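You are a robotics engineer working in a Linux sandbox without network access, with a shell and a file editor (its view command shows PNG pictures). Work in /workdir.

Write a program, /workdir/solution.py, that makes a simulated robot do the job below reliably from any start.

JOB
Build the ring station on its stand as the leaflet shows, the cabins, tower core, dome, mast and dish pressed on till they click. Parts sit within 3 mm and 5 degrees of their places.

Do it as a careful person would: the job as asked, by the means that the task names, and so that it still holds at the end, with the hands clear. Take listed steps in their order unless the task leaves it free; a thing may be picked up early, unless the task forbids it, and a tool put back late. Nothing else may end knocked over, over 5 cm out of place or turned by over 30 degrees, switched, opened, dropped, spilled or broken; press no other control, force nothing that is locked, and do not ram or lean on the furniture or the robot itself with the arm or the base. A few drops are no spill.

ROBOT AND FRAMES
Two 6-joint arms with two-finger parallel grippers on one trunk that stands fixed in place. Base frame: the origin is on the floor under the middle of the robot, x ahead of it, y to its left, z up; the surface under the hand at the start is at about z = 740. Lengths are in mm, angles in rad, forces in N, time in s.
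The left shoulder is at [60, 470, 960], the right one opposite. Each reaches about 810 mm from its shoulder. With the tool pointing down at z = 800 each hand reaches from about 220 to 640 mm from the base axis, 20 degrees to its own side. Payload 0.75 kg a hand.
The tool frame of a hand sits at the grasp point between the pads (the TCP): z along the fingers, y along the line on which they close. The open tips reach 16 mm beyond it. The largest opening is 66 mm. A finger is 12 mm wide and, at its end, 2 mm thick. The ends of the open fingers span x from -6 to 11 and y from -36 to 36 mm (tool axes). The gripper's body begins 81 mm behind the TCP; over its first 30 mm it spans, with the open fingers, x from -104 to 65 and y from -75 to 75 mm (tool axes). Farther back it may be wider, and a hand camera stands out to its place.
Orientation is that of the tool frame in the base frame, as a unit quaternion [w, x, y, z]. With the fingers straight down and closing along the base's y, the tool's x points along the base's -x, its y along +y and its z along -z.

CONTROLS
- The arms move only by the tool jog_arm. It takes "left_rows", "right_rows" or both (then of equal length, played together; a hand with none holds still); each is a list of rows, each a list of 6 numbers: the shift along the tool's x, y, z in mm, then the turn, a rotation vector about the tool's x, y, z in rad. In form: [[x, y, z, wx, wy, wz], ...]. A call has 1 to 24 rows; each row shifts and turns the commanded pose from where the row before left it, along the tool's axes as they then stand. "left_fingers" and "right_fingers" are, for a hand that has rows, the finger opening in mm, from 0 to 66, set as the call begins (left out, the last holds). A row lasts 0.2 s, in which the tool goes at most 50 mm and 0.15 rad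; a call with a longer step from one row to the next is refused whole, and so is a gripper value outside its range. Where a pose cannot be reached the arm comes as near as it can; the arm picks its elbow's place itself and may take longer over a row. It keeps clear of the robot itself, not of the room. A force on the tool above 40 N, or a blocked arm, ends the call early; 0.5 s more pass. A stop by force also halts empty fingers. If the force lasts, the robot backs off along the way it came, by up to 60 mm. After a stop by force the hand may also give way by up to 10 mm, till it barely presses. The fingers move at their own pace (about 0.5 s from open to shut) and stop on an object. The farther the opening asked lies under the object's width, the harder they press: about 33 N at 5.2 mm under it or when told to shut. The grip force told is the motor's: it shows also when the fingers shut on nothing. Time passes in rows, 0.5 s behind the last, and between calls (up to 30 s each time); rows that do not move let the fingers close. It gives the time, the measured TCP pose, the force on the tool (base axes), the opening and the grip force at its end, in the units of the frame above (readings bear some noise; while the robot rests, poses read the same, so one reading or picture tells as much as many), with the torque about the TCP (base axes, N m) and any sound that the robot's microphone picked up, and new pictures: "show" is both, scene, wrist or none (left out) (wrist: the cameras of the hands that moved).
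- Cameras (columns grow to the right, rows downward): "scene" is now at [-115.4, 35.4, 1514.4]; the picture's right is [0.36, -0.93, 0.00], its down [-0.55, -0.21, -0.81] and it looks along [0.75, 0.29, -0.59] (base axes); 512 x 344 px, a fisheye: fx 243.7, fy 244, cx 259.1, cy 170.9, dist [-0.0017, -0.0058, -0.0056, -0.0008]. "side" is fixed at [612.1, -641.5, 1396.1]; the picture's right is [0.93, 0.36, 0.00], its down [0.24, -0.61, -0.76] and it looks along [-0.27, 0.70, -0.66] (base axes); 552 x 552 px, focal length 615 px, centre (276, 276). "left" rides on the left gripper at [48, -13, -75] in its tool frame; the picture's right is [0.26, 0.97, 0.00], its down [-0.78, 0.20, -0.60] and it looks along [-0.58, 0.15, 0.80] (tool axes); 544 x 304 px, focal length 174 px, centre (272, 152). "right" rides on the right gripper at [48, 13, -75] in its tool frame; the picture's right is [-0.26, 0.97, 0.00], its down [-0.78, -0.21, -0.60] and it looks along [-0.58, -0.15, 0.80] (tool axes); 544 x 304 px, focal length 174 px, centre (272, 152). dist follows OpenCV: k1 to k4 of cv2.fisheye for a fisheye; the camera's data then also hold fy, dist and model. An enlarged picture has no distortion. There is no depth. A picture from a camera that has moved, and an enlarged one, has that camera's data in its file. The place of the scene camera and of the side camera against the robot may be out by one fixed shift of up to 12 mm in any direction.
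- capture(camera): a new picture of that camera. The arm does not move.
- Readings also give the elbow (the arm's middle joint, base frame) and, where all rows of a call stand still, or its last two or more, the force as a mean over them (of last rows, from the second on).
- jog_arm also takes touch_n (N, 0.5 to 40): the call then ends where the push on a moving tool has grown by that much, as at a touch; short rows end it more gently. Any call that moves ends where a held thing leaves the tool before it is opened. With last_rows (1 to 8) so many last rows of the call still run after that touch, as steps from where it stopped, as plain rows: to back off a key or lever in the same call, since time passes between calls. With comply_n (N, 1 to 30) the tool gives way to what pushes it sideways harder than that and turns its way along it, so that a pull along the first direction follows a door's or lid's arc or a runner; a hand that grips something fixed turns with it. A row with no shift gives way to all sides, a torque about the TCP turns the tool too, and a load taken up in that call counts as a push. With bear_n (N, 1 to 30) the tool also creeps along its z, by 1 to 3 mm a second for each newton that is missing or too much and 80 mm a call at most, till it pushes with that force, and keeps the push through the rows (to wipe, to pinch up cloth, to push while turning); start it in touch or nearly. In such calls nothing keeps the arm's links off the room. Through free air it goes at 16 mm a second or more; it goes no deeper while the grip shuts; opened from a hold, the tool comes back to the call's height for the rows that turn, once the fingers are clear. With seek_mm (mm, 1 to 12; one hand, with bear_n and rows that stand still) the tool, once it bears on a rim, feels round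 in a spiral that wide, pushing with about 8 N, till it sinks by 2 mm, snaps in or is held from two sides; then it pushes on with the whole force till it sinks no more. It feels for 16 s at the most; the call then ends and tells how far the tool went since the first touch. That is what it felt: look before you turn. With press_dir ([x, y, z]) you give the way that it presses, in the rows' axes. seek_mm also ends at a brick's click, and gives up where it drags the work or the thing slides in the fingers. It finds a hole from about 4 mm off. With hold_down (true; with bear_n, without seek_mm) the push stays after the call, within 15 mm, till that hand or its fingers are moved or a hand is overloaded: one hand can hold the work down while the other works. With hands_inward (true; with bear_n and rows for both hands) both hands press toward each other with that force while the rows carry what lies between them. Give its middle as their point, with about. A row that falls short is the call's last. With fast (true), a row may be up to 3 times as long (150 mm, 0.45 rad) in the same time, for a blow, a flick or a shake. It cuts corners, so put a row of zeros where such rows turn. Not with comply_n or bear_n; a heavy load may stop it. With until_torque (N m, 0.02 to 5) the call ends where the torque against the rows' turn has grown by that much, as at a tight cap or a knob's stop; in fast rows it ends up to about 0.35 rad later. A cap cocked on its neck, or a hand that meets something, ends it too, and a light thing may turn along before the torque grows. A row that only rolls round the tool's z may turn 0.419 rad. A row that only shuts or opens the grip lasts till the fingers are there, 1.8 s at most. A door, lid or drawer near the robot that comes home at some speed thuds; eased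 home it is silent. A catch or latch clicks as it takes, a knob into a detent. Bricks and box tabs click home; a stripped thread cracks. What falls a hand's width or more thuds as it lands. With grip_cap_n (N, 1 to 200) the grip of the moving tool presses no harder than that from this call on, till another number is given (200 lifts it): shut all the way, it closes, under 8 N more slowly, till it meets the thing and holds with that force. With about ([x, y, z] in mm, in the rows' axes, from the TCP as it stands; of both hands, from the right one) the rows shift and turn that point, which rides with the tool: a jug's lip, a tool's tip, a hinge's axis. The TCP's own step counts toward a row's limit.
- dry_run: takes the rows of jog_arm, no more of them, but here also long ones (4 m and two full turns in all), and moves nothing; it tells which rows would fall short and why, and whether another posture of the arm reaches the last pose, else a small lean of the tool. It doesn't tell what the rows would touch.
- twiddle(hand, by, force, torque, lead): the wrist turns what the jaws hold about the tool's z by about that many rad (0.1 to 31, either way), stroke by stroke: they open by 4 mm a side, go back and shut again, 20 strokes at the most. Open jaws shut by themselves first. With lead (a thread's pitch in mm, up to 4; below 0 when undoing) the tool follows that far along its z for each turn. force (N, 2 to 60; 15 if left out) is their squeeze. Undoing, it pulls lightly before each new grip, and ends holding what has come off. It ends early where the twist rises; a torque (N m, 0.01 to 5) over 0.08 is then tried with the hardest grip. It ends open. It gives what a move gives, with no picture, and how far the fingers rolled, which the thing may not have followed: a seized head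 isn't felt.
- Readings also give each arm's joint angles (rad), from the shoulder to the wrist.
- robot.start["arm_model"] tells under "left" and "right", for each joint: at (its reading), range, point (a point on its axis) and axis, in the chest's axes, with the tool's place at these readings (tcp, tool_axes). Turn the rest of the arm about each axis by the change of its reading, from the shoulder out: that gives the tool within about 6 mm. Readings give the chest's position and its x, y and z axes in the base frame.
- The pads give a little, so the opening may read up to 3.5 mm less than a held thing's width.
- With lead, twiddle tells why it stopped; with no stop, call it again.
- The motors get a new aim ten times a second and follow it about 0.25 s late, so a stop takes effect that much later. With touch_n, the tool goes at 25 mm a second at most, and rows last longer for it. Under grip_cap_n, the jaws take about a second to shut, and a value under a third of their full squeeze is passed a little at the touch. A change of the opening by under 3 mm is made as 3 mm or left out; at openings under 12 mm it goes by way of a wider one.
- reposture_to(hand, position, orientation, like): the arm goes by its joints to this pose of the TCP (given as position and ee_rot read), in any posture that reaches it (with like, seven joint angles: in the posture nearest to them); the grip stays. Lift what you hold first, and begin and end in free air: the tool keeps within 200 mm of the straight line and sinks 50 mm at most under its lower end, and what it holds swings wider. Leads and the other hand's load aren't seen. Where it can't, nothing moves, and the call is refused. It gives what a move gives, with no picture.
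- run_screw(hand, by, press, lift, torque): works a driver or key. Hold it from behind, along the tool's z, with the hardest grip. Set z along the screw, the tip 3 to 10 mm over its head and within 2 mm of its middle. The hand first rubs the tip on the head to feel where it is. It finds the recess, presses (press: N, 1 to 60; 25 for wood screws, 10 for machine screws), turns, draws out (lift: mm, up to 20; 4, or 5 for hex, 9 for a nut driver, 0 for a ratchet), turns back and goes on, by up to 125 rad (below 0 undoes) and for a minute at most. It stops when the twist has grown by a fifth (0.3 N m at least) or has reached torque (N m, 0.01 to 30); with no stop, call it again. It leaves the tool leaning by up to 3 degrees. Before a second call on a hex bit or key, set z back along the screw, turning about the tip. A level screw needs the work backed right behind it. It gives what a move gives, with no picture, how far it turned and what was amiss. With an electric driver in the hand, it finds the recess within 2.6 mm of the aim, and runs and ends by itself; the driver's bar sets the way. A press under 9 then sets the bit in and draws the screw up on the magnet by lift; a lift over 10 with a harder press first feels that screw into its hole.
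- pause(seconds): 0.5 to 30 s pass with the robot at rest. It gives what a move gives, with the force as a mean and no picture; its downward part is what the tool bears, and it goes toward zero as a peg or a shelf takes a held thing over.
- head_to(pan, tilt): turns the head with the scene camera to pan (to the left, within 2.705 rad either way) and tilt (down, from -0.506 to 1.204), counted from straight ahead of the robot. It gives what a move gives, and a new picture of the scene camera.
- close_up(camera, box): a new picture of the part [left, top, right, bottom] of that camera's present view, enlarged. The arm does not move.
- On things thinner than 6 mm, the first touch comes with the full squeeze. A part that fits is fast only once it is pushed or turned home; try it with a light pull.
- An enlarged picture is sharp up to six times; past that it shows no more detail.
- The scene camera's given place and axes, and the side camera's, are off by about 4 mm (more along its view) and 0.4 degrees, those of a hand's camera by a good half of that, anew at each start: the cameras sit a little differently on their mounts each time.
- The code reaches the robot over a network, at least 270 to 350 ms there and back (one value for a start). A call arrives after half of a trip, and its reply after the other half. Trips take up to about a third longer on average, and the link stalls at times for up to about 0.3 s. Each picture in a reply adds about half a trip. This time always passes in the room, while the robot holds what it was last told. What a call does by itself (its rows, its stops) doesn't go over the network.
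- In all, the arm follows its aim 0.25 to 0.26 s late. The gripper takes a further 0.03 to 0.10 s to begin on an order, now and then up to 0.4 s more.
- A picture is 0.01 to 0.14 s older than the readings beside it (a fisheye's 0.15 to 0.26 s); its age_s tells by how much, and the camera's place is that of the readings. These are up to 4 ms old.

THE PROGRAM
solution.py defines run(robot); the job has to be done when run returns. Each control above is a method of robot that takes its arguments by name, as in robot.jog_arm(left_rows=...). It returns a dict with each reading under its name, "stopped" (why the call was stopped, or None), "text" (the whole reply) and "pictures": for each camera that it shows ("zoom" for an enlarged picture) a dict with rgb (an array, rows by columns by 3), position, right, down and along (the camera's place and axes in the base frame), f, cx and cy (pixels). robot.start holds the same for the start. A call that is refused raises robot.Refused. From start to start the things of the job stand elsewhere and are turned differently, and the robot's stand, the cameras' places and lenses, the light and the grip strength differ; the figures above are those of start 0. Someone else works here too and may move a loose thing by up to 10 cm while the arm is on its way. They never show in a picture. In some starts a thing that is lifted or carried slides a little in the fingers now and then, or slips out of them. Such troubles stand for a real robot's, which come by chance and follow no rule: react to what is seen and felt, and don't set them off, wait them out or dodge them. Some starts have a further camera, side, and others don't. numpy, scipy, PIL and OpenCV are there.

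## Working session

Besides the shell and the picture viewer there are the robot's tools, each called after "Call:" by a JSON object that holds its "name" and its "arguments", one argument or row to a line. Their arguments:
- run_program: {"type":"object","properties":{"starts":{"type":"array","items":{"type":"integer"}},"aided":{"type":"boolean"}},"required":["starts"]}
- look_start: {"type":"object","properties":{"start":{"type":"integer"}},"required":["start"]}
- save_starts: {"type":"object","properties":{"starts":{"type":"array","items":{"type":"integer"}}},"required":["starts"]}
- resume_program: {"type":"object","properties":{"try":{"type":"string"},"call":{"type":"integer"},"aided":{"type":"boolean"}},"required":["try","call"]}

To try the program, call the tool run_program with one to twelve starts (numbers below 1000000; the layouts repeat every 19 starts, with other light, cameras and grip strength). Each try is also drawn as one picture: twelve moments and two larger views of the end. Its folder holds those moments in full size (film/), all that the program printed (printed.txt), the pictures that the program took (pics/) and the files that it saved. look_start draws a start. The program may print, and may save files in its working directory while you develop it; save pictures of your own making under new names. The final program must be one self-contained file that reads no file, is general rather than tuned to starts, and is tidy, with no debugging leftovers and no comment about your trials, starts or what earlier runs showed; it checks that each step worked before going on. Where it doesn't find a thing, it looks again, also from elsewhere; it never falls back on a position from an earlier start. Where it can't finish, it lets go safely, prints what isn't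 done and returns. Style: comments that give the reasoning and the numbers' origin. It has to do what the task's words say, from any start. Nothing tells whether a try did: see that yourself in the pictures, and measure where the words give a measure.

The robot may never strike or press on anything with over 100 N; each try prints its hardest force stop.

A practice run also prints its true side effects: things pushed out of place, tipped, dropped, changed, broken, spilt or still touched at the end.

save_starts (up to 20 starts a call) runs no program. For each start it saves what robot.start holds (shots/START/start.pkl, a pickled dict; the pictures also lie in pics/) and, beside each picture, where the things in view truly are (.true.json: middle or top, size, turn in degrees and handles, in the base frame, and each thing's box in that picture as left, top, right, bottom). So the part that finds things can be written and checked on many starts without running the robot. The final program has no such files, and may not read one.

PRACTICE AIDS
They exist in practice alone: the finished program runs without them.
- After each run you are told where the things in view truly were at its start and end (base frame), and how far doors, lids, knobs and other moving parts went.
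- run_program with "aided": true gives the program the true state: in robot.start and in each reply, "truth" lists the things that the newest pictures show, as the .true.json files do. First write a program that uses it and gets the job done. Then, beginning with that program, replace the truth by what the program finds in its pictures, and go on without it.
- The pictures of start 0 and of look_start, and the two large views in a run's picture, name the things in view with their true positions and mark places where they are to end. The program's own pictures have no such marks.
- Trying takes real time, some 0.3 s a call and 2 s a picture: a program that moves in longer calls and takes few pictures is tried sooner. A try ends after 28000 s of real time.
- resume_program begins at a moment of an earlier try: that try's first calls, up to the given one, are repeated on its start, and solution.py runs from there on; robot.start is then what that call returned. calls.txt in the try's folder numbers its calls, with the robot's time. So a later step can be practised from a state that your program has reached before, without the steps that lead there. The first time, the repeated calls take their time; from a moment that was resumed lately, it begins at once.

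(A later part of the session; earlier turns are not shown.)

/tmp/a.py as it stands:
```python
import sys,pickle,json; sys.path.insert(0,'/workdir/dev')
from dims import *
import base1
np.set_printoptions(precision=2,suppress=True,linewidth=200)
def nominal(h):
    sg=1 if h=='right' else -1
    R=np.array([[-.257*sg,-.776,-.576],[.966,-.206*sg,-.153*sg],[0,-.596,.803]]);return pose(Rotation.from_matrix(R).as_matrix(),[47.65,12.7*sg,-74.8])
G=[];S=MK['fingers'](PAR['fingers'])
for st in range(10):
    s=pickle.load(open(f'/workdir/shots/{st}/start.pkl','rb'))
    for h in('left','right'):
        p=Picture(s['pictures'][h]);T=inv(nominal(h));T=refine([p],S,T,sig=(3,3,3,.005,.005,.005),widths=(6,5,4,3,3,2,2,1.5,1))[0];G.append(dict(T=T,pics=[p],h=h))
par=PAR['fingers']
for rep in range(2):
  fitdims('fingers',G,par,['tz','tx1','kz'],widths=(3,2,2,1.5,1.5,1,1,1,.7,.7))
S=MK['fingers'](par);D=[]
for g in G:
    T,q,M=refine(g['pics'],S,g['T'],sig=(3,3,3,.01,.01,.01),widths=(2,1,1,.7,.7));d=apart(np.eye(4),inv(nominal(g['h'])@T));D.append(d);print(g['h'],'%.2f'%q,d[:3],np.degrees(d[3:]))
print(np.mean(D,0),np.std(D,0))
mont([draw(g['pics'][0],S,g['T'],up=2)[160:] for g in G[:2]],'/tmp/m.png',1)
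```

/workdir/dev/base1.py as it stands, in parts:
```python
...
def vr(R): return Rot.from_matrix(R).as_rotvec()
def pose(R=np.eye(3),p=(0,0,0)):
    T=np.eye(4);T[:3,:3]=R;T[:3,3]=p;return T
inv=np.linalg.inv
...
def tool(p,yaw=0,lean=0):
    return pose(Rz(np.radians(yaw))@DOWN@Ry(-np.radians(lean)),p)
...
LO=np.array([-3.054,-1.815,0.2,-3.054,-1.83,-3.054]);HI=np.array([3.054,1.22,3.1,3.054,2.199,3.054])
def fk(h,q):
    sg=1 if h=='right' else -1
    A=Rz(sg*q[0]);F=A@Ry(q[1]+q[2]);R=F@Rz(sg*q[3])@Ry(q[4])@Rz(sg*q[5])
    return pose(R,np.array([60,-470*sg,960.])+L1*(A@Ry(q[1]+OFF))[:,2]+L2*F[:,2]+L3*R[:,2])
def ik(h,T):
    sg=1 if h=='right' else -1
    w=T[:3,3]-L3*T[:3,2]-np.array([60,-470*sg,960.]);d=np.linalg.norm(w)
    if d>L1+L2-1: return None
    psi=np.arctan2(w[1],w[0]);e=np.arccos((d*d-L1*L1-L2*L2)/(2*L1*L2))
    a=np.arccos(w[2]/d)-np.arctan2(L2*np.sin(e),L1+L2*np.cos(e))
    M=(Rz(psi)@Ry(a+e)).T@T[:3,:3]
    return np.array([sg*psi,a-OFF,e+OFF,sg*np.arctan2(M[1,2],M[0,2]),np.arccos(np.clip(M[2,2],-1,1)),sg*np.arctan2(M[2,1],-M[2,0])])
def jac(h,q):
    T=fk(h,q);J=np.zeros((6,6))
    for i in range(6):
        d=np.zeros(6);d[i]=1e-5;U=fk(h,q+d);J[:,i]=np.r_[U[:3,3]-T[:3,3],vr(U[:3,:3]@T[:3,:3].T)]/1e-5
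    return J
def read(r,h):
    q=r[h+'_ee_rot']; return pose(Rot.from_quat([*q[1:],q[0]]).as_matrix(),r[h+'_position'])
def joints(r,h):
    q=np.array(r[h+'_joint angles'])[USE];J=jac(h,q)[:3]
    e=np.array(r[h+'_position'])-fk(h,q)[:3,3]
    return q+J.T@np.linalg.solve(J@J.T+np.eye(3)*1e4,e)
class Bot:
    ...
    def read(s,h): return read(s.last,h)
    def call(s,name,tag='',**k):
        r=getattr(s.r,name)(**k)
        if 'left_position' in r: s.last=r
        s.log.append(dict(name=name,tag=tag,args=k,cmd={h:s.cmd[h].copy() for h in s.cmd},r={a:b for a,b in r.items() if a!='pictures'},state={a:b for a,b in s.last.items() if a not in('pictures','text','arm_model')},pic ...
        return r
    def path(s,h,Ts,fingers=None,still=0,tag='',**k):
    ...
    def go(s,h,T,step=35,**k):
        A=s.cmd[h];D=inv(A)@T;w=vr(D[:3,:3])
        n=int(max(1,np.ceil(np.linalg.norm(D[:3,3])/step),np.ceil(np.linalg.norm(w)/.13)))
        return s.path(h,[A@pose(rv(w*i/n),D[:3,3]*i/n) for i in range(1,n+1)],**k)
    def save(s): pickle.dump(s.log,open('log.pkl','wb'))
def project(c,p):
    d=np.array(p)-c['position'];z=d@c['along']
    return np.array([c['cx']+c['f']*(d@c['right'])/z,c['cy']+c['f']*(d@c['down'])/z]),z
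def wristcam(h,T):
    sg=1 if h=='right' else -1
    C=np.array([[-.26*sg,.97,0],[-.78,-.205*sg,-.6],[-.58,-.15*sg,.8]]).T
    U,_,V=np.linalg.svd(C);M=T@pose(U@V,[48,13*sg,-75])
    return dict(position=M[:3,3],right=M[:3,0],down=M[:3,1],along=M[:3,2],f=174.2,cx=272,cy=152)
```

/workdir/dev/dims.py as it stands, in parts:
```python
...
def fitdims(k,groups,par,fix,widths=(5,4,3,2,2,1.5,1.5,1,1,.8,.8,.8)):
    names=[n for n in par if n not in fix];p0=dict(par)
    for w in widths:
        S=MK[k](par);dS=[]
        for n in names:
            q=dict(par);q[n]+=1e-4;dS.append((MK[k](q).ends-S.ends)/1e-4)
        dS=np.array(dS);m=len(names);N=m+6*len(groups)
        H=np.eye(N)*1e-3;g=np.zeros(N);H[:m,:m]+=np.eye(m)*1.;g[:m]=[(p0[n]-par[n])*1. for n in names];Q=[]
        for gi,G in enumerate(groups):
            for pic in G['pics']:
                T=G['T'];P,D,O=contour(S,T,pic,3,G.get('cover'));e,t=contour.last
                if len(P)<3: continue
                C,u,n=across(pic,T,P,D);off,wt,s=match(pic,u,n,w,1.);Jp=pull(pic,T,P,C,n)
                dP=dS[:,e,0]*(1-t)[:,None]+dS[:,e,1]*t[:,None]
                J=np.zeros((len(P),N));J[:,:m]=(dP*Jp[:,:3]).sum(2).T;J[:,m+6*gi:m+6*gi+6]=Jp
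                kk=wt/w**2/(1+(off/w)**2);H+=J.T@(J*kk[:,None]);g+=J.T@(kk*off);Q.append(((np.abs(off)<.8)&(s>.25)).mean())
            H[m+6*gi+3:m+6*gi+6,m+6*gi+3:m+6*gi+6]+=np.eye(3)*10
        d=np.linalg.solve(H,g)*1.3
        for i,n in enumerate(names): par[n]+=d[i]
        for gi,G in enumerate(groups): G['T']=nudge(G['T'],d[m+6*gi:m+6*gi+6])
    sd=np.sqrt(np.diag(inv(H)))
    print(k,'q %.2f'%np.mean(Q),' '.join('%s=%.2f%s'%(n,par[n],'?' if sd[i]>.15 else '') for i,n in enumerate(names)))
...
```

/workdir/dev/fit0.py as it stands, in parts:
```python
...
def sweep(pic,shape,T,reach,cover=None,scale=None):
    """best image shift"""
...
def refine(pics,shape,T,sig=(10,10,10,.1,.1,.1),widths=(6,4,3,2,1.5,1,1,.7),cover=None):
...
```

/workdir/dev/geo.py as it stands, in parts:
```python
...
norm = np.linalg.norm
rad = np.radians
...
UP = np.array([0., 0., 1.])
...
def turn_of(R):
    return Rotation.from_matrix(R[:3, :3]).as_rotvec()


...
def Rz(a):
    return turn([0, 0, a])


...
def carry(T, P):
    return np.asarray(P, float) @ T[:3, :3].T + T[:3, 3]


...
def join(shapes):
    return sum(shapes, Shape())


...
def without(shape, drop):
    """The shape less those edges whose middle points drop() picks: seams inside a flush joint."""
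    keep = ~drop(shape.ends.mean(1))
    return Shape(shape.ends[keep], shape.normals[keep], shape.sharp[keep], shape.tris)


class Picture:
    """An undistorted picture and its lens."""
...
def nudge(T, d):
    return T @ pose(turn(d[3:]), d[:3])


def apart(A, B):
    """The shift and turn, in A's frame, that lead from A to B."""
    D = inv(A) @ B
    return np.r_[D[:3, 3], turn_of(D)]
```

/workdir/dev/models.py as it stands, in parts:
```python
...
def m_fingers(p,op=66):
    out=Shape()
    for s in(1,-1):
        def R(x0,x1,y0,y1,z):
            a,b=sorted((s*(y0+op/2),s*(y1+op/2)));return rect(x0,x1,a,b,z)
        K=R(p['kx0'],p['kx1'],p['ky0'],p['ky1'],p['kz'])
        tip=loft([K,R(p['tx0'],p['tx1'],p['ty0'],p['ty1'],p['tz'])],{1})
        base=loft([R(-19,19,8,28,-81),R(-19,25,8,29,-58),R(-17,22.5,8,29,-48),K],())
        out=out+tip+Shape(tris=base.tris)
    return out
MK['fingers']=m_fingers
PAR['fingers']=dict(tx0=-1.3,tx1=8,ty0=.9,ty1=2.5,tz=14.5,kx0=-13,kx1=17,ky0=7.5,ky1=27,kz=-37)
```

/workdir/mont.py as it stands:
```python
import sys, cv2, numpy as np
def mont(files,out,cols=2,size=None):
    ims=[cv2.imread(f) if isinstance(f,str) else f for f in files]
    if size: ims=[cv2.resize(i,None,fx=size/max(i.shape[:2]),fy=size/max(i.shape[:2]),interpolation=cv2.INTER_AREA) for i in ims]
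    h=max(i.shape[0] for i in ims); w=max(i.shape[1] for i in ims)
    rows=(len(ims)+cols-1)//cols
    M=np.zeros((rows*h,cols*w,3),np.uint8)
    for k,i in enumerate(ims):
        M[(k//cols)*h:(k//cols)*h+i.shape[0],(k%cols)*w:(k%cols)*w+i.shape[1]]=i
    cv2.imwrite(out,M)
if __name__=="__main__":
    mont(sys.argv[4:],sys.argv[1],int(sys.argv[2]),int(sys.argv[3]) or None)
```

View /tmp/m.png

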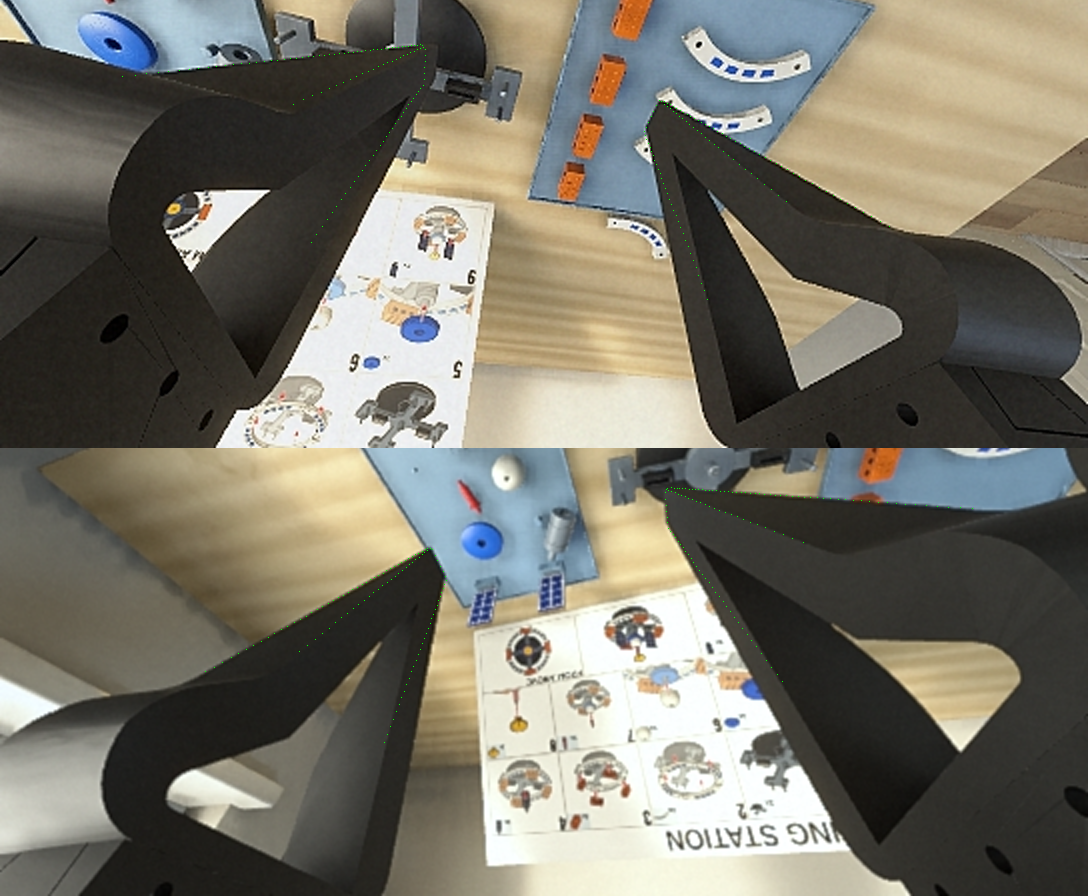

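```bash
cd /workdir/dev; python3 - <<'EOF'
s=open('models.py').read()
s=s.replace("p['ty1'],p['tz'])],{1})","p['ty1'],p['tz'])],());tip.sharp[:]=False;tip=without(tip,lambda m:m[:,2]<p['kz']+1)")
s=s.replace("kx0=-13,kx1=17,ky0=7.5,ky1=27","kx0=-16,kx1=17,ky0=6.5,ky1=27")
open('models.py','w').write(s)
s=open('dims.py').read()
s=s.replace("            H[m+6*gi+3:m+6*gi+6,m+6*gi+3:m+6*gi+6]+=np.eye(3)*10","""            H[m+6*gi+3:m+6*gi+6,m+6*gi+3:m+6*gi+6]+=np.eye(3)*10
            if 'T0' in G:
                W=np.diag(3/np.array(G['sig'])**2);sl=slice(m+6*gi,m+6*gi+6);H[sl,sl]+=W;g[sl]+=W@apart(G['T'],G['T0'])""")
s=s.replace("np.eye(m)*1.;g[:m]=[(p0[n]-par[n])*1. for n in names]","np.eye(m)*.3;g[:m]=[(p0[n]-par[n])*.3 for n in names]")
s=s.replace("*1.3","*1.1")
open('dims.py','w').write(s)
s=open('/tmp/a.py').read()
s=s.replace("T=refine([p],S,T,sig=(3,3,3,.005,.005,.005),widths=(6,5,4,3,3,2,2,1.5,1))[0];G.append(dict(T=T,pics=[p],h=h))","T0=T;T=refine([p],S,T,sig=(3,3,3,.0005,.0005,.0005),widths=(6,5,4,4,3,3,3,2,2,1.5,1))[0];G.append(dict(T=T,pics=[p],h=h,T0=T0,sig=(1,1,1,.001,.001,.001)))")
s=s.replace("['tz','tx1','kz'],widths=(3,2,2,","['kz'],widths=(4,4,3,3,2,2,")
s=s.replace("refine(g['pics'],S,g['T'],sig=(3,3,3,.01,.01,.01),widths=(2,1,1,.7,.7))","refine(g['pics'],S,g['T0'],sig=(3,3,3,.001,.001,.001),widths=(6,5,4,4,3,3,2,2,1,1,.7,.7))")
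s=s.replace(";print(g['h'],'%.2f'%q,d[:3],np.degrees(d[3:]))",";print('%.2f'%q,d[:3].round(1),end=' ')")
open('/tmp/a.py','w').write(s)
EOF
python3 /tmp/a.py
```

```text
fingers q 0.54 tx0=-2.53? tx1=8.15? ty0=-0.03? ty1=2.72? tz=15.64? kx0=-19.27? kx1=19.02? ky0=7.90? ky1=24.78?
fingers q 0.80 tx0=-1.07? tx1=8.40? ty0=-0.07? ty1=2.41? tz=15.60? kx0=-19.53? kx1=19.33? ky0=4.89? ky1=24.16?
0.89 [ 2.4 -1.3 -1.8] 0.92 [ 0.4 -1.7  1.9] 0.90 [-1.  -0.9  1.6] 0.95 [ 4.2 -0.  -1.3] 0.93 [-3.4  2.6  3.2] 0.96 [ 0.2 -0.4 -0.1] 0.98 [ 1.1  0.4 -4. ] 0.99 [-0.2  1.1  0.1] 0.94 [2.5 3.  1.8] 0.96 [ 1.1 -1.5 -1.5] 0.96 [-1.6  1.5 -1.3] 0.95 [-3.4 -0.4  1.6] 0.97 [ 2.7 -0.6 -1. ] 0.98 [-0.6  0.4 -4.6] 0.66 [ 0.8 -0.6  0.9] 0.96 [-2.5  1.9  0.1] 0.98 [-2.2  3.  -0.2] 0.99 [-0.3 -0.1  0.6] 0.90 [-1.   1.3  0.8] 0.67 [ 1.7 -1.8  1. ] [ 0.05  0.29 -0.11  0.   -0.   -0.  ] [2.04 1.48 1.89 0.   0.   0.  ]
```

```bash
cd /workdir; sed -i "s/^PAR\['fingers'\]=.*/PAR['fingers']=dict(tx0=-1.1,tx1=8.4,ty0=0.,ty1=2.4,tz=15.6,kx0=-19.5,kx1=19.3,ky0=4.9,ky1=24.2,kz=-37)/" dev/models.py
cat dev/base1.py > solution.py; cat >> solution.py <<'EOF'
def jgo(b,h,q1,**k):
    q0=ik(h,b.cmd[h]);n=1
    while True:
        Ts=[fk(h,q0+(q1-q0)*i/n) for i in range(n+1)]
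        D=[inv(A)@B for A,B in zip(Ts,Ts[1:])]
        if max(np.linalg.norm(d[:3,3]) for d in D)<40 and max(np.linalg.norm(vr(d[:3,:3])) for d in D)<.14: break
        n+=1
    if min(T[2,3] for T in Ts)<850: return False
    b.path(h,Ts[1:],**k);return True
def run(robot):
    b=Bot(robot); t0=time.time(); rng=np.random.default_rng(1)
    T=robot.start['truth']
    p=np.array([t for t in T if t['name']=='station stand'][0]['centre'])+[0,0,15]
    b.go('left',tool([230,450,1080]));b.go('right',tool([230,-450,1080]))
    b.call('head_to',pan=0,tilt=.9)
    for h in('right','left'):
        sg=1 if h=='right' else -1
        n=0
        while n<18:
            P=tool(p+rng.normal(size=3)*[25,25,0],sg*45+rng.uniform(-165,165),rng.uniform(-38,42))
            P=P@pose(np.eye(3),[rng.uniform(-40,0),0,-rng.uniform(85,130)])
            q=ik(h,P)
            if q is None or (q<LO+.15).any() or (q>HI-.15).any() or q[4]<.35 or q[2]<.7 or P[2,3]<870: continue
            if not jgo(b,h,q,still=2): continue
            n+=1
            (u,v),z=project(wristcam(h,b.read(h)),p);w=174*95/z
            b.call('close_up',tag='stand',camera=h,box=[max(0,u-w*1.79),max(0,v-w),min(544,u+w*1.79),min(304,v+w)])
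        jgo(b,h,ik(h,tool([330,-sg*300,950])))
        for op in(66,40,14):
            b.go(h,b.cmd[h],fingers=op,still=3)
            b.call('close_up',tag='fingers',camera=h,box=[172,70,372,182])
        b.go(h,tool([230,-sg*450,1080]),fingers=66)
    b.save()
EOF
```

```text
(no output)
```

Call:
{"name": "run_program", "arguments": {
  "starts": [0,3,8],
  "aided": true
}}

```text
start 0: the program ran to its end; ended at 246 s after 105 calls; force stops 0; side effects: none; picture: runs/006_start0/film.png
truly, at the start (base frame, mm): station stand middle [431.0, -8.0, 773.0], turned 87.0 degrees; ring segment middle [625.0, 283.0, 745.0], turned 60.0 degrees; cabin middle [546.0, 162.0, 754.0], turned -90.0 degrees; ring segment middle [492.0, 276.0, 750.0], turned -90.0 degrees; cabin middle [482.0, 162.0, 754.0], turned -90.0 degrees; ring segment middle [434.0, 276.0, 750.0], turned -90.0 degrees; cabin middle [418.0, 162.0, 754.0], turned -90.0 degrees; ring segment middle [376.0, 276.0, 750.0], turned -90.0 degrees; cabin middle [354.0, 162.0, 754.0], turned -90.0 degrees; deck ring middle [474.0, -258.0, 750.0], turned -21.0 degrees; solar panel middle [537.0, -187.0, 785.0], turned -88.0 degrees; solar panel middle [540.0, -277.0, 785.0], turned -88.0 degrees; tower core middle [487.0, -167.0, 759.0], turned -118.0 degrees; dome middle [402.0, -197.0, 756.0], turned 81.0 degrees; mast middle [417.0, -249.0, 751.0], turned -97.0 degrees; radar dish middle [344.0, -210.0, 754.0], turned -17.0 degrees
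truly, at the end (base frame, mm): station stand middle [431.0, -8.0, 773.0], turned 87.0 degrees; ring segment middle [625.0, 283.0, 745.0], turned 60.0 degrees; cabin middle [546.0, 162.0, 754.0], turned -90.0 degrees; ring segment middle [492.0, 276.0, 750.0], turned -90.0 degrees; cabin middle [482.0, 162.0, 754.0], turned -90.0 degrees; ring segment middle [434.0, 276.0, 750.0], turned -90.0 degrees; cabin middle [418.0, 162.0, 754.0], turned -90.0 degrees; ring segment middle [376.0, 276.0, 750.0], turned -90.0 degrees; cabin middle [354.0, 162.0, 754.0], turned -90.0 degrees; deck ring middle [474.0, -258.0, 750.0], turned -21.0 degrees; solar panel middle [537.0, -187.0, 785.0], turned -88.0 degrees; solar panel middle [540.0, -277.0, 785.0], turned -88.0 degrees; tower core middle [487.0, -167.0, 759.0], turned -118.0 degrees; dome middle [402.0, -197.0, 756.0], turned 81.0 degrees; mast middle [417.0, -249.0, 751.0], turned -97.0 degrees; radar dish middle [344.0, -210.0, 754.0], turned -17.0 degrees

start 3: the program ran to its end; ended at 238 s after 104 calls; force stops 0; side effects: none; picture: runs/006_start3/film.png
truly, at the start (base frame, mm): station stand middle [368.0, -16.0, 773.0], turned 78.0 degrees; ring segment middle [578.0, 302.0, 745.0], turned -76.0 degrees; cabin middle [496.0, 162.0, 754.0], turned -90.0 degrees; ring segment middle [464.0, 290.0, 750.0], turned -72.0 degrees; cabin middle [432.0, 162.0, 754.0], turned -90.0 degrees; ring segment middle [384.0, 276.0, 750.0], turned -90.0 degrees; cabin middle [368.0, 162.0, 754.0], turned -90.0 degrees; ring segment middle [307.0, 314.0, 750.0], turned 49.0 degrees; cabin middle [304.0, 162.0, 754.0], turned -90.0 degrees; deck ring middle [420.0, -273.0, 750.0],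 turned -73.0 degrees; solar panel middle [491.0, -205.0, 785.0], turned -87.0 degrees; solar panel middle [496.0, -295.0, 785.0], turned -87.0 degrees; tower core middle [383.0, -185.0, 759.0], turned 61.0 degrees; dome middle [300.0, -340.0, 756.0], turned -66.0 degrees; mast middle [418.0, -217.0, 751.0], turned -139.0 degrees; radar dish middle [355.0, -272.0, 754.0], turned -73.0 degrees
truly, at the end (base frame, mm): station stand middle [368.0, -16.0, 773.0], turned 78.0 degrees; ring segment middle [578.0, 302.0, 745.0], turned -76.0 degrees; cabin middle [496.0, 162.0, 754.0], turned -90.0 degrees; ring segment middle [464.0, 290.0, 750.0], turned -72.0 degrees; cabin middle [432.0, 162.0, 754.0], turned -90.0 degrees; ring segment middle [384.0, 276.0, 750.0], turned -90.0 degrees; cabin middle [368.0, 162.0, 754.0], turned -90.0 degrees; ring segment middle [307.0, 314.0, 750.0], turned 49.0 degrees; cabin middle [304.0, 162.0, 754.0], turned -90.0 degrees; deck ring middle [420.0, -273.0, 750.0], turned -73.0 degrees; solar panel middle [491.0, -205.0, 785.0], turned -87.0 degrees; solar panel middle [496.0, -295.0, 785.0], turned -87.0 degrees; tower core middle [383.0, -185.0, 759.0], turned 61.0 degrees; dome middle [300.0, -340.0, 756.0], turned -66.0 degrees; mast middle [418.0, -217.0, 751.0], turned -139.0 degrees; radar dish middle [355.0, -272.0, 754.0], turned -73.0 degrees

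start 8: the program ran to its end; ended at 240 s after 103 calls; force stops 0; side effects: none; picture: runs/006_start8/film.png
truly, at the start (base frame, mm): station stand middle [398.0, -57.0, 773.0], turned -97.0 degrees; ring segment middle [610.0, 261.0, 745.0], turned -104.0 degrees; cabin middle [496.0, 112.0, 754.0], turned -90.0 degrees; ring segment middle [442.0, 226.0, 750.0], turned -90.0 degrees; cabin middle [432.0, 112.0, 754.0], turned -90.0 degrees; ring segment middle [384.0, 226.0, 750.0], turned -90.0 degrees; cabin middle [368.0, 112.0, 754.0], turned -90.0 degrees; ring segment middle [326.0, 226.0, 750.0], turned -90.0 degrees; cabin middle [277.0, 136.0, 754.0], turned 11.0 degrees; deck ring middle [413.0, -337.0, 750.0], turned -88.0 degrees; solar panel middle [483.0, -247.0, 785.0], turned -88.0 degrees; solar panel middle [487.0, -337.0, 785.0], turned -88.0 degrees; tower core middle [371.0, -245.0, 759.0], turned 15.0 degrees; dome middle [356.0, -303.0, 756.0], turned -90.0 degrees; mast middle [307.0, -376.0, 751.0], turned -134.0 degrees; radar dish middle [441.0, -258.0, 754.0], turned -27.0 degrees
truly, at the end (base frame, mm): station stand middle [445.0, -77.0, 773.0], turned -96.0 degrees; ring segment middle [610.0, 261.0, 745.0], turned -104.0 degrees; cabin middle [496.0, 112.0, 754.0], turned -90.0 degrees; ring segment middle [442.0, 226.0, 750.0], turned -90.0 degrees; cabin middle [432.0, 112.0, 754.0], turned -90.0 degrees; ring segment middle [384.0, 226.0, 750.0], turned -90.0 degrees; cabin middle [368.0, 112.0, 754.0], turned -90.0 degrees; ring segment middle [326.0, 226.0, 750.0], turned -90.0 degrees; cabin middle [277.0, 136.0, 754.0], turned 11.0 degrees; deck ring middle [413.0, -337.0, 750.0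], turned -88.0 degrees; solar panel middle [483.0, -247.0, 785.0], turned -88.0 degrees; solar panel middle [487.0, -337.0, 785.0], turned -88.0 degrees; tower core middle [371.0, -245.0, 759.0], turned 15.0 degrees; dome middle [356.0, -303.0, 756.0], turned -90.0 degrees; mast middle [307.0, -376.0, 751.0], turned -134.0 degrees; radar dish middle [441.0, -258.0, 754.0], turned -27.0 degrees
```

```bash
cd /workdir/dev; cat > calib_obs.py <<'EOF'
import sys,pickle,json; sys.path.insert(0,'/workdir')
from dims import *
import base1
np.set_printoptions(precision=2,suppress=True,linewidth=200)
def nominal(h):
    sg=1 if h=='right' else -1
    R=np.array([[-.257*sg,-.776,-.576],[.966,-.206*sg,-.153*sg],[0,-.596,.803]]);return pose(Rotation.from_matrix(R).as_matrix(),[47.65,12.7*sg,-74.8])
if __name__=='__main__':
  S=MK['stand'](PAR['stand']);out=[];HE={}
  for st in(0,3,8):
    L=pickle.load(open(f'/workdir/runs/006_start{st}/log.pkl','rb'))
    for e in L:
        if e['tag']=='fingers':
            h=e['args']['camera'];p=Picture(e['pics']['zoom']);op=e['state'][h+'_opening'];F=m_fingers(PAR['fingers'],op)
            T=inv(nominal(h));T=refine([p],F,T,sig=(3,3,3,.0005,.0005,.0005),widths=(16,12,10,8,6,5,4,4,3,3,2,2,1.5,1,1,1))
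            print(st,h,op,'%.2f'%T[1],(inv(T[0])@inv(nominal(h)))[:3,3]);HE.setdefault((st,h),inv(T[0]))
    for e in L:
        if e['tag']!='stand': continue
        h=e['args']['camera'];p=Picture(e['pics']['zoom'])
        t=[t for t in e['r']['truth'] if t['name']=='station stand'][0]
        W=pose(Rz(rad(t['yaw'])),[*t['centre'][:2],740]);cov=carry(inv(HE[st,h]),m_fingers(PAR['fingers']).tris)
        s,T=sweep(p,S,inv(p.read)@W,80,cov)
        T,q,M=refine([p],S,T,cover=cov,widths=(6,5,4,3,3,2,2,1.5,1,1,.7,.7))
        p._slopes={};del p.maps
        out.append(dict(st=st,h=h,T=T,q=q,W=W,state=e['state'],cmd=e['cmd'][h],pic=p,cover=cov,X=HE[st,h]))
    print([round(o['q'],2) for o in out if o['st']==st and o['q']<.6],set(tuple(o['W'][:2,3]) for o in out if o['st']==st))
  pickle.dump(out,open('/tmp/cobs.pkl','wb'))
EOF
python3 calib_obs.py; cat > calib_fit.py <<'EOF'
import sys,pickle
from geo import *
import base1
from scipy.optimize import least_squares
np.set_printoptions(precision=2,suppress=True,linewidth=200)
obs=pickle.load(open('/tmp/cobs.pkl','rb'))
def feats(h,q):
    a=q[1]+base1.OFF;b=q[1]+q[2];T=base1.fk(h,q);J=base1.jac(h,q)
    # gravity load of the hand (centre 90 mm from the wrist), forearm and upper arm
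    c=T[:3,3]-110*T[:3,2];Jc=J[:3]+np.cross(J[3:].T,c-T[:3,3]).T
    tau=-Jc[2]*.9
    tau[1]+=(306*np.sin(a)+150*np.sin(b))*1.+150*np.sin(a)*.8;tau[2]+=150*np.sin(b)*1.
    return tau*9.81/1000
for st in(0,3,8):
  for h in('right','left'):
    O=[o for o in obs if o['st']==st and o['h']==h and o['q']>.55]
    if st==8: O=[o for o in O if o['W'][0,3]>420]
    Q=[base1.joints(o['state'],h) for o in O];F=[feats(h,q) for q in Q]
    for mode in range(4):
        def res(x):
            r=[]
            for o,q,f in zip(O,Q,F):
                H=base1.fk(h,q+x[:6]+(x[6:12]*f if mode>0 else 0)*np.array([0,.1,.1,1,1,0]))
                if mode>1: H=nudge(H,x[12:18]*[100,100,100,1,1,1])
                Wd=pose(Rz(x[18]),o['W'][:3,3]+x[19:22]*[100,100,100*(mode>2)])@pose(o['W'][:3,:3])
                r.append(apart(H,Wd@inv(o['T'])@inv(o['X']))*[1,1,1,150,150,150])
            return np.r_[np.ravel(r),x[:18]*3,x[18:]*60]
        s=least_squares(res,np.zeros(22),loss='soft_l1');r=s.fun[:6*len(O)].reshape(-1,6)
        print(st,h,len(O),mode,'rms',np.sqrt((r**2).mean(0))*[1,1,1,57/150,57/150,57/150],*(['off',np.degrees(s.x[:6]),'sag',np.degrees(s.x[7:11]),'X',s.x[12:15]*100,s.x[19:]*100] if mode in(0,3) else []))
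EOF
python3 calib_fit.py
```

```text
0 right 66.0 0.91 [ 0.6  -1.58  1.13]
0 right 40.0 0.92 [ 0.57 -1.62  1.51]
0 right 14.0 0.85 [ 0.52 -1.6   1.77]
0 left 66.0 0.99 [ 2.52 -1.41 -2.47]
0 left 40.0 0.99 [ 2.53 -1.4  -2.39]
0 left 14.0 0.98 [ 2.42 -1.32 -2.05]
[] {(np.float64(431.0), np.float64(-8.0))}
3 right 65.9 0.98 [ 0.02  1.16 -0.84]
3 right 40.0 0.97 [ 0.03  1.16 -0.74]
3 right 14.0 0.87 [-0.21  1.08 -0.07]
3 left 65.9 0.88 [ 1.29  0.4  -4.62]
3 left 40.0 0.98 [ 1.32  0.34 -4.76]
3 left 14.0 0.95 [ 1.08  0.39 -4.13]
[] {(np.float64(368.0), np.float64(-16.0))}
8 right 66.0 0.96 [-0.09 -0.02 -0.32]
8 right 40.0 0.94 [-0.05  0.03 -0.37]
8 right 14.0 0.96 [-0.19  0.02  0.03]
8 left 66.0 1.00 [-2.07  2.92 -1.03]
8 left 40.0 0.99 [-2.08  2.94 -0.92]
8 left 14.0 0.55 [-1.16 -1.08  0.23]
[np.float64(0.38)] {(np.float64(445.0), np.float64(-77.0)), (np.float64(398.0), np.float64(-57.0))}
0 right 18 0 rms [1.2  0.54 0.74 0.5  0.45 0.07] off [ 1.9   0.98 -0.98 -4.62 -0.07  2.33] sag [-0. -0.  0.  0.] X [-0. -0. -0.] [-0.1  -0.35  0.  ]
0 right 18 1 rms [1.11 0.47 0.69 0.49 0.49 0.1 ]
0 right 18 2 rms [0.67 0.51 0.59 0.22 0.44 0.09]
0 right 18 3 rms [0.66 0.48 0.6  0.22 0.41 0.08] off [ 1.89  0.3  -2.72 -4.57 -0.37  1.1 ] sag [0.22 5.58 0.95 0.64] X [-0.91 -0.12  4.03] [-0.27 -0.63 -2.14]
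0 left 18 0 rms [0.77 0.34 0.36 0.14 0.23 0.09] off [ 0.06  0.21 -0.09  0.13 -0.62 -2.47] sag [-0.  0.  0.  0.] X [ 0. -0.  0.] [ 1.07 -1.26  0.  ]
0 left 18 1 rms [0.66 0.34 0.33 0.15 0.25 0.1 ]
0 left 18 2 rms [0.36 0.31 0.32 0.13 0.18 0.09]
0 left 18 3 rms [0.36 0.31 0.32 0.13 0.18 0.09] off [ 0.04 -0.54  0.35  0.14 -0.68 -1.18] sag [0.26 0.11 0.3  0.09] X [-0.51 -0.01  2.48] [ 0.5  -0.54 -0.1 ]
3 right 18 0 rms [1.04 0.48 0.46 0.24 0.43 0.06] off [-0.36  0.1   0.04 -0.01  1.21  2.66] sag [ 0. -0.  0. -0.] X [ 0.  0. -0.] [-1.26 -1.49  0.  ]
3 right 18 1 rms [0.96 0.47 0.4  0.25 0.46 0.06]
3 right 18 2 rms [0.5  0.46 0.37 0.23 0.25 0.1 ]
3 right 18 3 rms [0.49 0.47 0.37 0.23 0.23 0.09] off [-0.37 -0.46  0.2  -0.    1.11  1.3 ] sag [0.37 0.17 0.67 0.63] X [-0.74 -0.11  2.8 ] [-1.39 -1.78 -1.83]
3 left 18 0 rms [0.69 0.49 0.32 0.19 0.2  0.06] off [-1.    0.36 -0.18  0.61  2.53  1.46] sag [-0. -0.  0.  0.] X [-0. -0.  0.] [-1.18  2.54  0.  ]
3 left 18 1 rms [0.65 0.43 0.3  0.19 0.19 0.07]
3 left 18 2 rms [0.36 0.32 0.26 0.17 0.17 0.07]
3 left 18 3 rms [0.36 0.32 0.26 0.17 0.17 0.07] off [-0.98  0.12  0.89  0.59  2.57  0.73] sag [ 0.13 -2.69 -0.16  0.43] X [-0.53 -0.18  1.4 ] [-1.16  2.56 -0.21]
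8 right 13 0 rms [1.59 0.52 0.74 0.28 0.6  0.13] off [-0.77  0.47 -0.51  0.35  2.58 -2.03] sag [-0. -0. -0. -0.] X [-0.  0.  0.] [-3.15 -4.24  0.  ]
8 right 13 1 rms [1.43 0.45 0.69 0.29 0.66 0.15]
8 right 13 2 rms [0.92 0.47 0.64 0.29 0.38 0.17]
8 right 13 3 rms [0.92 0.47 0.64 0.29 0.37 0.15] off [-0.66  0.39  0.03  0.3   2.6  -0.9 ] sag [ 0.31 -2.35  0.06  0.83] X [-1.21  0.09  1.7 ] [-2.58 -2.71 -1.52]
8 left 17 0 rms [1.61 1.12 1.14 0.56 0.68 0.45] off [ 2.36  0.63 -0.75 -4.01 -2.68  1.5 ] sag [-0.  0.  0. -0.] X [-0.  0. -0.] [ 1.32 -3.14  0.  ]
8 left 17 1 rms [1.67 1.17 1.07 0.57 0.64 0.45]
8 left 17 2 rms [1.55 1.17 1.08 0.56 0.6  0.45]
8 left 17 3 rms [1.54 1.16 1.08 0.56 0.6  0.45] off [ 2.36 -0.75  1.09 -4.02 -2.84  0.7 ] sag [ 1.05 -3.48  0.99  0.66] X [ 0.26 -0.07  2.46] [ 1.32 -2.81 -1.08]
```

```bash
cd /workdir/dev; cat > /tmp/a.py <<'EOF'
import sys,pickle;sys.path.insert(0,'/workdir/dev')
from geo import *
import base1
np.set_printoptions(precision=2,suppress=True,linewidth=200)
obs=pickle.load(open('/tmp/cobs.pkl','rb'))
def grav(h,q):
    a=q[1]+base1.OFF;b=q[1]+q[2];T=base1.fk(h,q);J=base1.jac(h,q)
    c=T[:3,3]-110*T[:3,2]-8*T[:3,0];Jc=J[:3]+np.cross(J[3:].T,c-T[:3,3]).T
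    tau=-Jc[2]*.9
    tau[1]+=(306*np.sin(a)+150*np.sin(b))*1.+150*np.sin(a)*.8;tau[2]+=150*np.sin(b)*1.
    return tau*9.81/1000
import matplotlib;matplotlib.use('Agg');import matplotlib.pyplot as plt
fig,ax=plt.subplots(2,6,figsize=(18,6))
for st in(0,3,8):
  for h in('right','left'):
    O=[o for o in obs if o['st']==st and o['h']==h and o['q']>.6 and (st!=8 or o['W'][0,3]>420)]
    Q=np.array([base1.joints(o['state'],h) for o in O]);G=np.array([grav(h,q) for q in Q])
    E=[];Js=[]
    for o,q in zip(O,Q):
        H=base1.fk(h,q);Ht=o['W']@inv(o['T'])@inv(o['X']);E.append(np.r_[Ht[:3,3]-H[:3,3],turn_of(Ht[:3,:3]@H[:3,:3].T)]);Js.append(base1.jac(h,q))
    E=np.array(E);S=np.array([1,1,1,200,200,200.]);dq=np.sign(np.diff(Q,axis=0,prepend=Q[:1]))
    def fit(extra):
        A=[]
        for i,(o,q,J) in enumerate(zip(O,Q,Js)):
            R=base1.fk(h,q)[:3,:3];p=base1.fk(h,q)[:3,3]-o['W'][:3,3]
            c=[J,np.r_[np.eye(3),np.zeros((3,3))],np.r_[np.cross(UP,p),UP][:,None],np.r_[R,np.zeros((3,3))],np.r_[np.zeros((3,2)),R[:,:2]]]
            if 'g' in extra:c.append(J[:,1:]*G[i,1:])
            if 's' in extra:c.append(J[:,3:]*np.tanh(G[i,3:]/.03))
            if 'b' in extra:c.append(J*dq[i])
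            A.append(np.hstack(c)*S[:,None])
        A=np.vstack(A);y=(E*S).ravel();x=np.linalg.solve(A.T@A+np.eye(A.shape[1])*1e-3,A.T@y);r=(y-A@x).reshape(-1,6)
        return x,r,np.sqrt((r**2).sum()/(len(y)-len(x)+4))
    print(st,h,[(e,round(fit(e)[2],2)) for e in('','g','s','b','gs','gsb')],'s',np.degrees(fit('s')[0][15:]),'b',np.degrees(fit('b')[0][15:]),'X',fit('s')[0][10:13])
    x,r,_=fit('');D=np.array([np.linalg.solve(J,e/S) for J,e in zip(Js,r)])
    for j in range(6): ax[0,j].plot(G[:,j],np.degrees(D[:,j]),'o');ax[1,j].plot(Q[:,j],np.degrees(D[:,j]),'o')
plt.tight_layout();plt.savefig('/tmp/m.png',dpi=70)
EOF
python3 /tmp/a.py
```

```text
Traceback (most recent call last):
  File "/tmp/a.py", line 12, in <module>
    import matplotlib;matplotlib.use('Agg');import matplotlib.pyplot as plt
    ^^^^^^^^^^^^^^^^^
ModuleNotFoundError: No module named 'matplotlib'
```

```bash
cd /workdir/dev; sed -i '/matplotlib/d;/plt\./d;/ax\[0,j\]/d' /tmp/a.py; cat >> /tmp/a.py <<'EOF'
    if (st,h) in((0,'right'),(8,'left')):
        k=np.argsort(G[:,4])
        print('tau5',G[k,4]);print('res5',np.degrees(D[k,4]));print('q7',Q[k,5])
        k=np.argsort(G[:,3]);print('tau4',G[k,3]);print('res4',np.degrees(D[k,3]))
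EOF
python3 /tmp/a.py
```

```text
0 right [('', np.float64(0.85)), ('g', np.float64(0.74)), ('s', np.float64(0.8)), ('b', np.float64(0.86)), ('gs', np.float64(0.75)), ('gsb', np.float64(0.76))] s [ 0.21  0.14 -1.13] b [ 0.03  0.   -0.02 -0.02 -0.09  0.03] X [-0.49 -0.06  5.19]
tau5 [-0.04  0.    0.    0.01  0.01  0.07  0.12  0.13  0.16  0.18  0.18  0.21  0.21  0.23  0.24  0.35  0.37  0.39]
res5 [ 0.75 -0.45 -0.53 -0.45 -0.63 -0.47  0.01 -0.07 -0.4   0.53  0.52 -0.62 -0.62  0.68  0.87 -0.33  1.34 -0.16]
q7 [-1.72  2.15  1.52 -1.55  1.54 -2.32 -0.87 -2.65  2.34  2.48  2.3   0.55 -1.06 -0.89  2.31  0.02 -0.85  0.23]
tau4 [-0.47 -0.28 -0.27 -0.25 -0.2  -0.16 -0.14 -0.14 -0.13 -0.1  -0.02  0.    0.07  0.07  0.08  0.12  0.31  0.35]
res4 [ 0.23 -0.39  0.41 -0.69 -1.1  -0.29 -0.73 -1.74 -0.14 -0.55  0.03 -0.74 -0.09  0.19  0.36 -0.3   0.43  0.56]
0 left [('', np.float64(0.45)), ('g', np.float64(0.45)), ('s', np.float64(0.45)), ('b', np.float64(0.45)), ('gs', np.float64(0.45)), ('gsb', np.float64(0.46))] s [ 0.03  0.02 -0.68] b [-0.01 -0.   -0.02 -0.05 -0.02  0.04] X [-0.48 -0.03  2.45]
3 right [('', np.float64(0.63)), ('g', np.float64(0.57)), ('s', np.float64(0.58)), ('b', np.float64(0.63)), ('gs', np.float64(0.57)), ('gsb', np.float64(0.58))] s [ 0.17  0.09 -0.93] b [-0.03  0.02  0.03 -0.09 -0.03  0.01] X [-0.6  -0.13  4.66]
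3 left [('', np.float64(0.44)), ('g', np.float64(0.44)), ('s', np.float64(0.44)), ('b', np.float64(0.45)), ('gs', np.float64(0.45)), ('gsb', np.float64(0.46))] s [0.   0.05 0.09] b [-0.    0.01  0.01  0.01  0.01  0.02] X [-0.57 -0.21  1.16]
8 right [('', np.float64(0.92)), ('g', np.float64(0.92)), ('s', np.float64(0.9)), ('b', np.float64(0.94)), ('gs', np.float64(0.93)), ('gsb', np.float64(0.97))] s [ 0.17  0.06 -0.91] b [-0.01 -0.06 -0.14 -0.07 -0.18 -0.02] X [-1.15  0.02  3.36]
8 left [('', np.float64(1.71)), ('g', np.float64(1.68)), ('s', np.float64(1.7)), ('b', np.float64(1.75)), ('gs', np.float64(1.71)), ('gsb', np.float64(1.76))] s [0.22 0.24 4.67] b [ 0.01 -0.02  0.03 -0.02  0.01 -0.19] X [ 0.48 -0.06  3.94]
tau5 [-0.    0.01  0.03  0.04  0.06  0.06  0.09  0.1   0.11  0.12  0.15  0.17  0.19  0.24  0.25  0.33  0.35]
res5 [-1.77 -0.26 -1.56  2.04 -1.45 -1.66 -1.05  0.95  0.61  0.23  0.13  0.33  0.35  2.43  0.42 -0.18  0.11]
q7 [ 2.44 -2.    1.93  2.21 -1.84  1.87 -2.46 -2.02 -1.96  1.32 -2.4  -2.06  2.69 -0.15 -0.66  0.79 -0.67]
tau4 [-0.2  -0.19 -0.17 -0.07 -0.07 -0.06 -0.03  0.01  0.02  0.07  0.11  0.18  0.22  0.24  0.25  0.25  0.35]
res4 [-0.95  0.18  0.54 -0.01  0.48 -0.31  0.16  0.06 -0.9  -0.64 -0.24  0.45  2.66 -0.26  0.27  0.44  0.25]
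```

```bash
cd /workdir/dev; cat > /tmp/a.py <<'EOF'
import sys,pickle;sys.path.insert(0,'/workdir/dev')
from geo import *
import base1
from scipy.optimize import least_squares
np.set_printoptions(precision=2,suppress=True,linewidth=200)
obs=pickle.load(open('/tmp/cobs.pkl','rb'))
def grav(h,q):
    a=q[1]+base1.OFF;b=q[1]+q[2];T=base1.fk(h,q);J=base1.jac(h,q)
    c=T[:3,3]-110*T[:3,2]-8*T[:3,0];Jc=J[:3]+np.cross(J[3:].T,c-T[:3,3]).T
    tau=-Jc[2]*.9
    tau[1]+=(306*np.sin(a)+150*np.sin(b))*1.+150*np.sin(a)*.8;tau[2]+=150*np.sin(b)*1.
    return tau*9.81/1000
S=np.array([1,1,1,200,200,200.])
for st in(0,3,8):
  for h in('right','left'):
    O=[o for o in obs if o['st']==st and o['h']==h and o['q']>.6 and (st!=8 or o['W'][0,3]>420)]
    Q=np.array([base1.joints(o['state'],h) for o in O]);G=np.array([grav(h,q) for q in Q])
    def res(x):
        r=[]
        for o,q in zip(O,Q):
            H=nudge(base1.fk(h,q+x[:6]),x[6:12]*S/200*np.array([2e4,2e4,2e4,1,1,1]));Ht=pose(Rz(x[12]),o['W'][:3,3]+x[13:16]*100)@pose(o['W'][:3,:3])@inv(o['T'])@inv(o['X'])
            r.append(np.r_[Ht[:3,3]-H[:3,3],turn_of(Ht[:3,:3]@H[:3,:3].T)]*S)
        return np.r_[np.ravel(r),x*3]
    s=least_squares(res,np.zeros(16));y=s.fun;A0=-s.jac;n=len(O)*6
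    Js=np.array([base1.jac(h,q+s.x[:6])*S[:,None] for q in Q]);Rs=[base1.fk(h,q)[:3,:3] for q in Q]
    def test(cols):
        A=np.c_[A0,np.r_[cols.reshape(n,-1),np.zeros((16,cols.shape[-1]))]];x=np.linalg.solve(A.T@A+1e-3*np.eye(A.shape[1]),A.T@y);return np.sqrt(((y-A@x)[:n]**2).mean()),x[16:]
    c={}
    for j in range(6):
        c['sin%d'%j]=Js[:,:,j:j+1]*np.stack([np.sin(Q[:,j]),np.cos(Q[:,j])],1)[:,None]
        c['lin%d'%j]=Js[:,:,j:j+1]*Q[:,j,None,None]
        c['g%d'%j]=Js[:,:,j:j+1]*G[:,j,None,None]
        c['s%d'%j]=Js[:,:,j:j+1]*np.tanh(G[:,j,None,None]/.02)
    c['wrot']=np.array([np.r_[np.zeros((3,3)),np.eye(3)*200] for R in Rs])
    c['depth']=np.array([np.r_[(o['W']@inv(o['T']))[:3,3]-o['W'][:3,3],0,0,0][:,None] for o in O])
    c['wrist']=np.array([np.r_[np.cross(np.eye(3),R[:,2]*200).T,np.eye(3)*200] for R in Rs])
    r=sorted((test(v)[0],k,test(v)[1]) for k,v in c.items())
    print(st,h,'%.2f'%np.sqrt((y[:n]**2).mean()),'off',np.degrees(s.x[:6]),' '.join('%s %.2f %s'%(k,a,np.degrees(x)) for a,k,x in r[:3]))
    if (st,h) in((8,'left'),):print(np.c_[y[:n].reshape(-1,6),Q,[o['q'] for o in O]].round(1))
EOF
python3 /tmp/a.py
```

```text
0 right 0.82 off [ 1.87  1.29 -0.82 -4.71 -0.57  1.14] wrot 0.75 [-0.92 -0.22  0.54] sin3 0.75 [-0.95 -2.3 ] lin3 0.77 [-0.69]
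0 left 0.42 off [ 0.05 -0.01  0.15  0.13 -0.72 -1.17] wrot 0.41 [ 0.11  0.2  -0.2 ] sin5 0.41 [ 0.   -0.11] sin3 0.42 [-0.16  0.63]
3 right 0.59 off [-0.34  0.12  0.46 -0.01  0.75  1.31] sin3 0.54 [-0.71 -1.19] lin3 0.55 [-0.67] g3 0.55 [0.9]
3 left 0.41 off [-0.91 -0.08  0.2   0.57  2.54  0.68] wrot 0.39 [ 0.03 -0.33 -0.11] wrist 0.40 [ 0.16 -0.31 -0.1 ] sin0 0.40 [1.08 1.  ]
8 right 0.85 off [-0.62  0.48 -0.22  0.33  2.22 -0.85] s3 0.82 [0.15] g3 0.82 [0.71] sin0 0.83 [0.27 1.02]
8 left 1.59 off [ 2.21  1.28 -0.89 -3.89 -3.22  0.79] sin5 1.54 [-0.2  -0.39] sin3 1.54 [-1.21  2.75] wrot 1.55 [ 0.37  0.88 -0.01]
[[ 0.8 -0.2  0.5  0.3  0.6  0.2  1.2  0.7  1.2 -0.5  0.9 -2.1  0.8]
 [ 2.6  1.4  2.2 -4.9  7.  -0.6  1.2  0.7  1.3 -0.5  1.  -1.8  0.7]
 [-1.3 -0.7  0.1  0.6 -0.1 -0.3  1.2  0.5  1.6 -0.8  0.7  1.3  0.8]
 [-0.3 -0.8  1.9  0.9  1.1  0.6  1.2  0.6  1.4 -0.4  1.  -2.   0.8]
 [ 1.3 -0.8  1.3  2.2  1.9 -0.5  1.   0.8  0.8  0.   1.3 -0.2  0.7]
 [-1.1 -0.8 -0.3  1.2 -2.7 -0.1  1.1  0.9  0.7 -0.1  1.5 -2.   0.8]
 [ 0.8  1.  -0.3 -2.1 -1.1 -0.6  1.   0.9  0.7  0.   1.4  2.4  0.8]
 [-0.5 -0.2  0.   0.2 -1.1 -0.7  1.1  0.7  1.2 -0.4  0.8  0.8  0.8]
 [ 0.6  1.2 -0.8 -1.5 -1.4 -1.   0.9  0.9  0.7  0.2  1.4  1.9  0.8]
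 [-2.  -1.8 -3.6 -0.5  0.8  4.7  1.1  0.6  1.5 -0.3  0.8 -2.4  0.7]
 [-0.3  2.  -2.1 -1.6 -1.8 -1.2  0.8  0.8  1.   0.3  1.3  1.9  0.8]
 [ 1.3 -0.6  1.  -0.2  0.8  0.7  1.2  0.9  0.7 -0.4  1.3 -2.   0.8]
 [-1.5 -0.3 -0.9  1.9 -1.9 -1.   1.   0.7  1.2  0.3  0.8 -0.7  0.8]
 [-0.3  2.1  1.4  0.1  1.  -2.3  1.   0.7  1.2  0.2  1.  -0.7  0.7]
 [ 0.3 -2.   0.8  3.1  2.3  1.9  0.9  0.7  1.2  0.2  1.2  2.2  0.7]
 [ 0.3  0.4 -0.7  0.3  1.1 -0.7  1.   0.5  1.5  0.2  0.8  2.7  0.8]
 [-0.7  0.1 -0.5 -0.4 -2.3 -0.2  1.1  0.9  0.8 -0.2  1.3 -2.5  0.8]]
```

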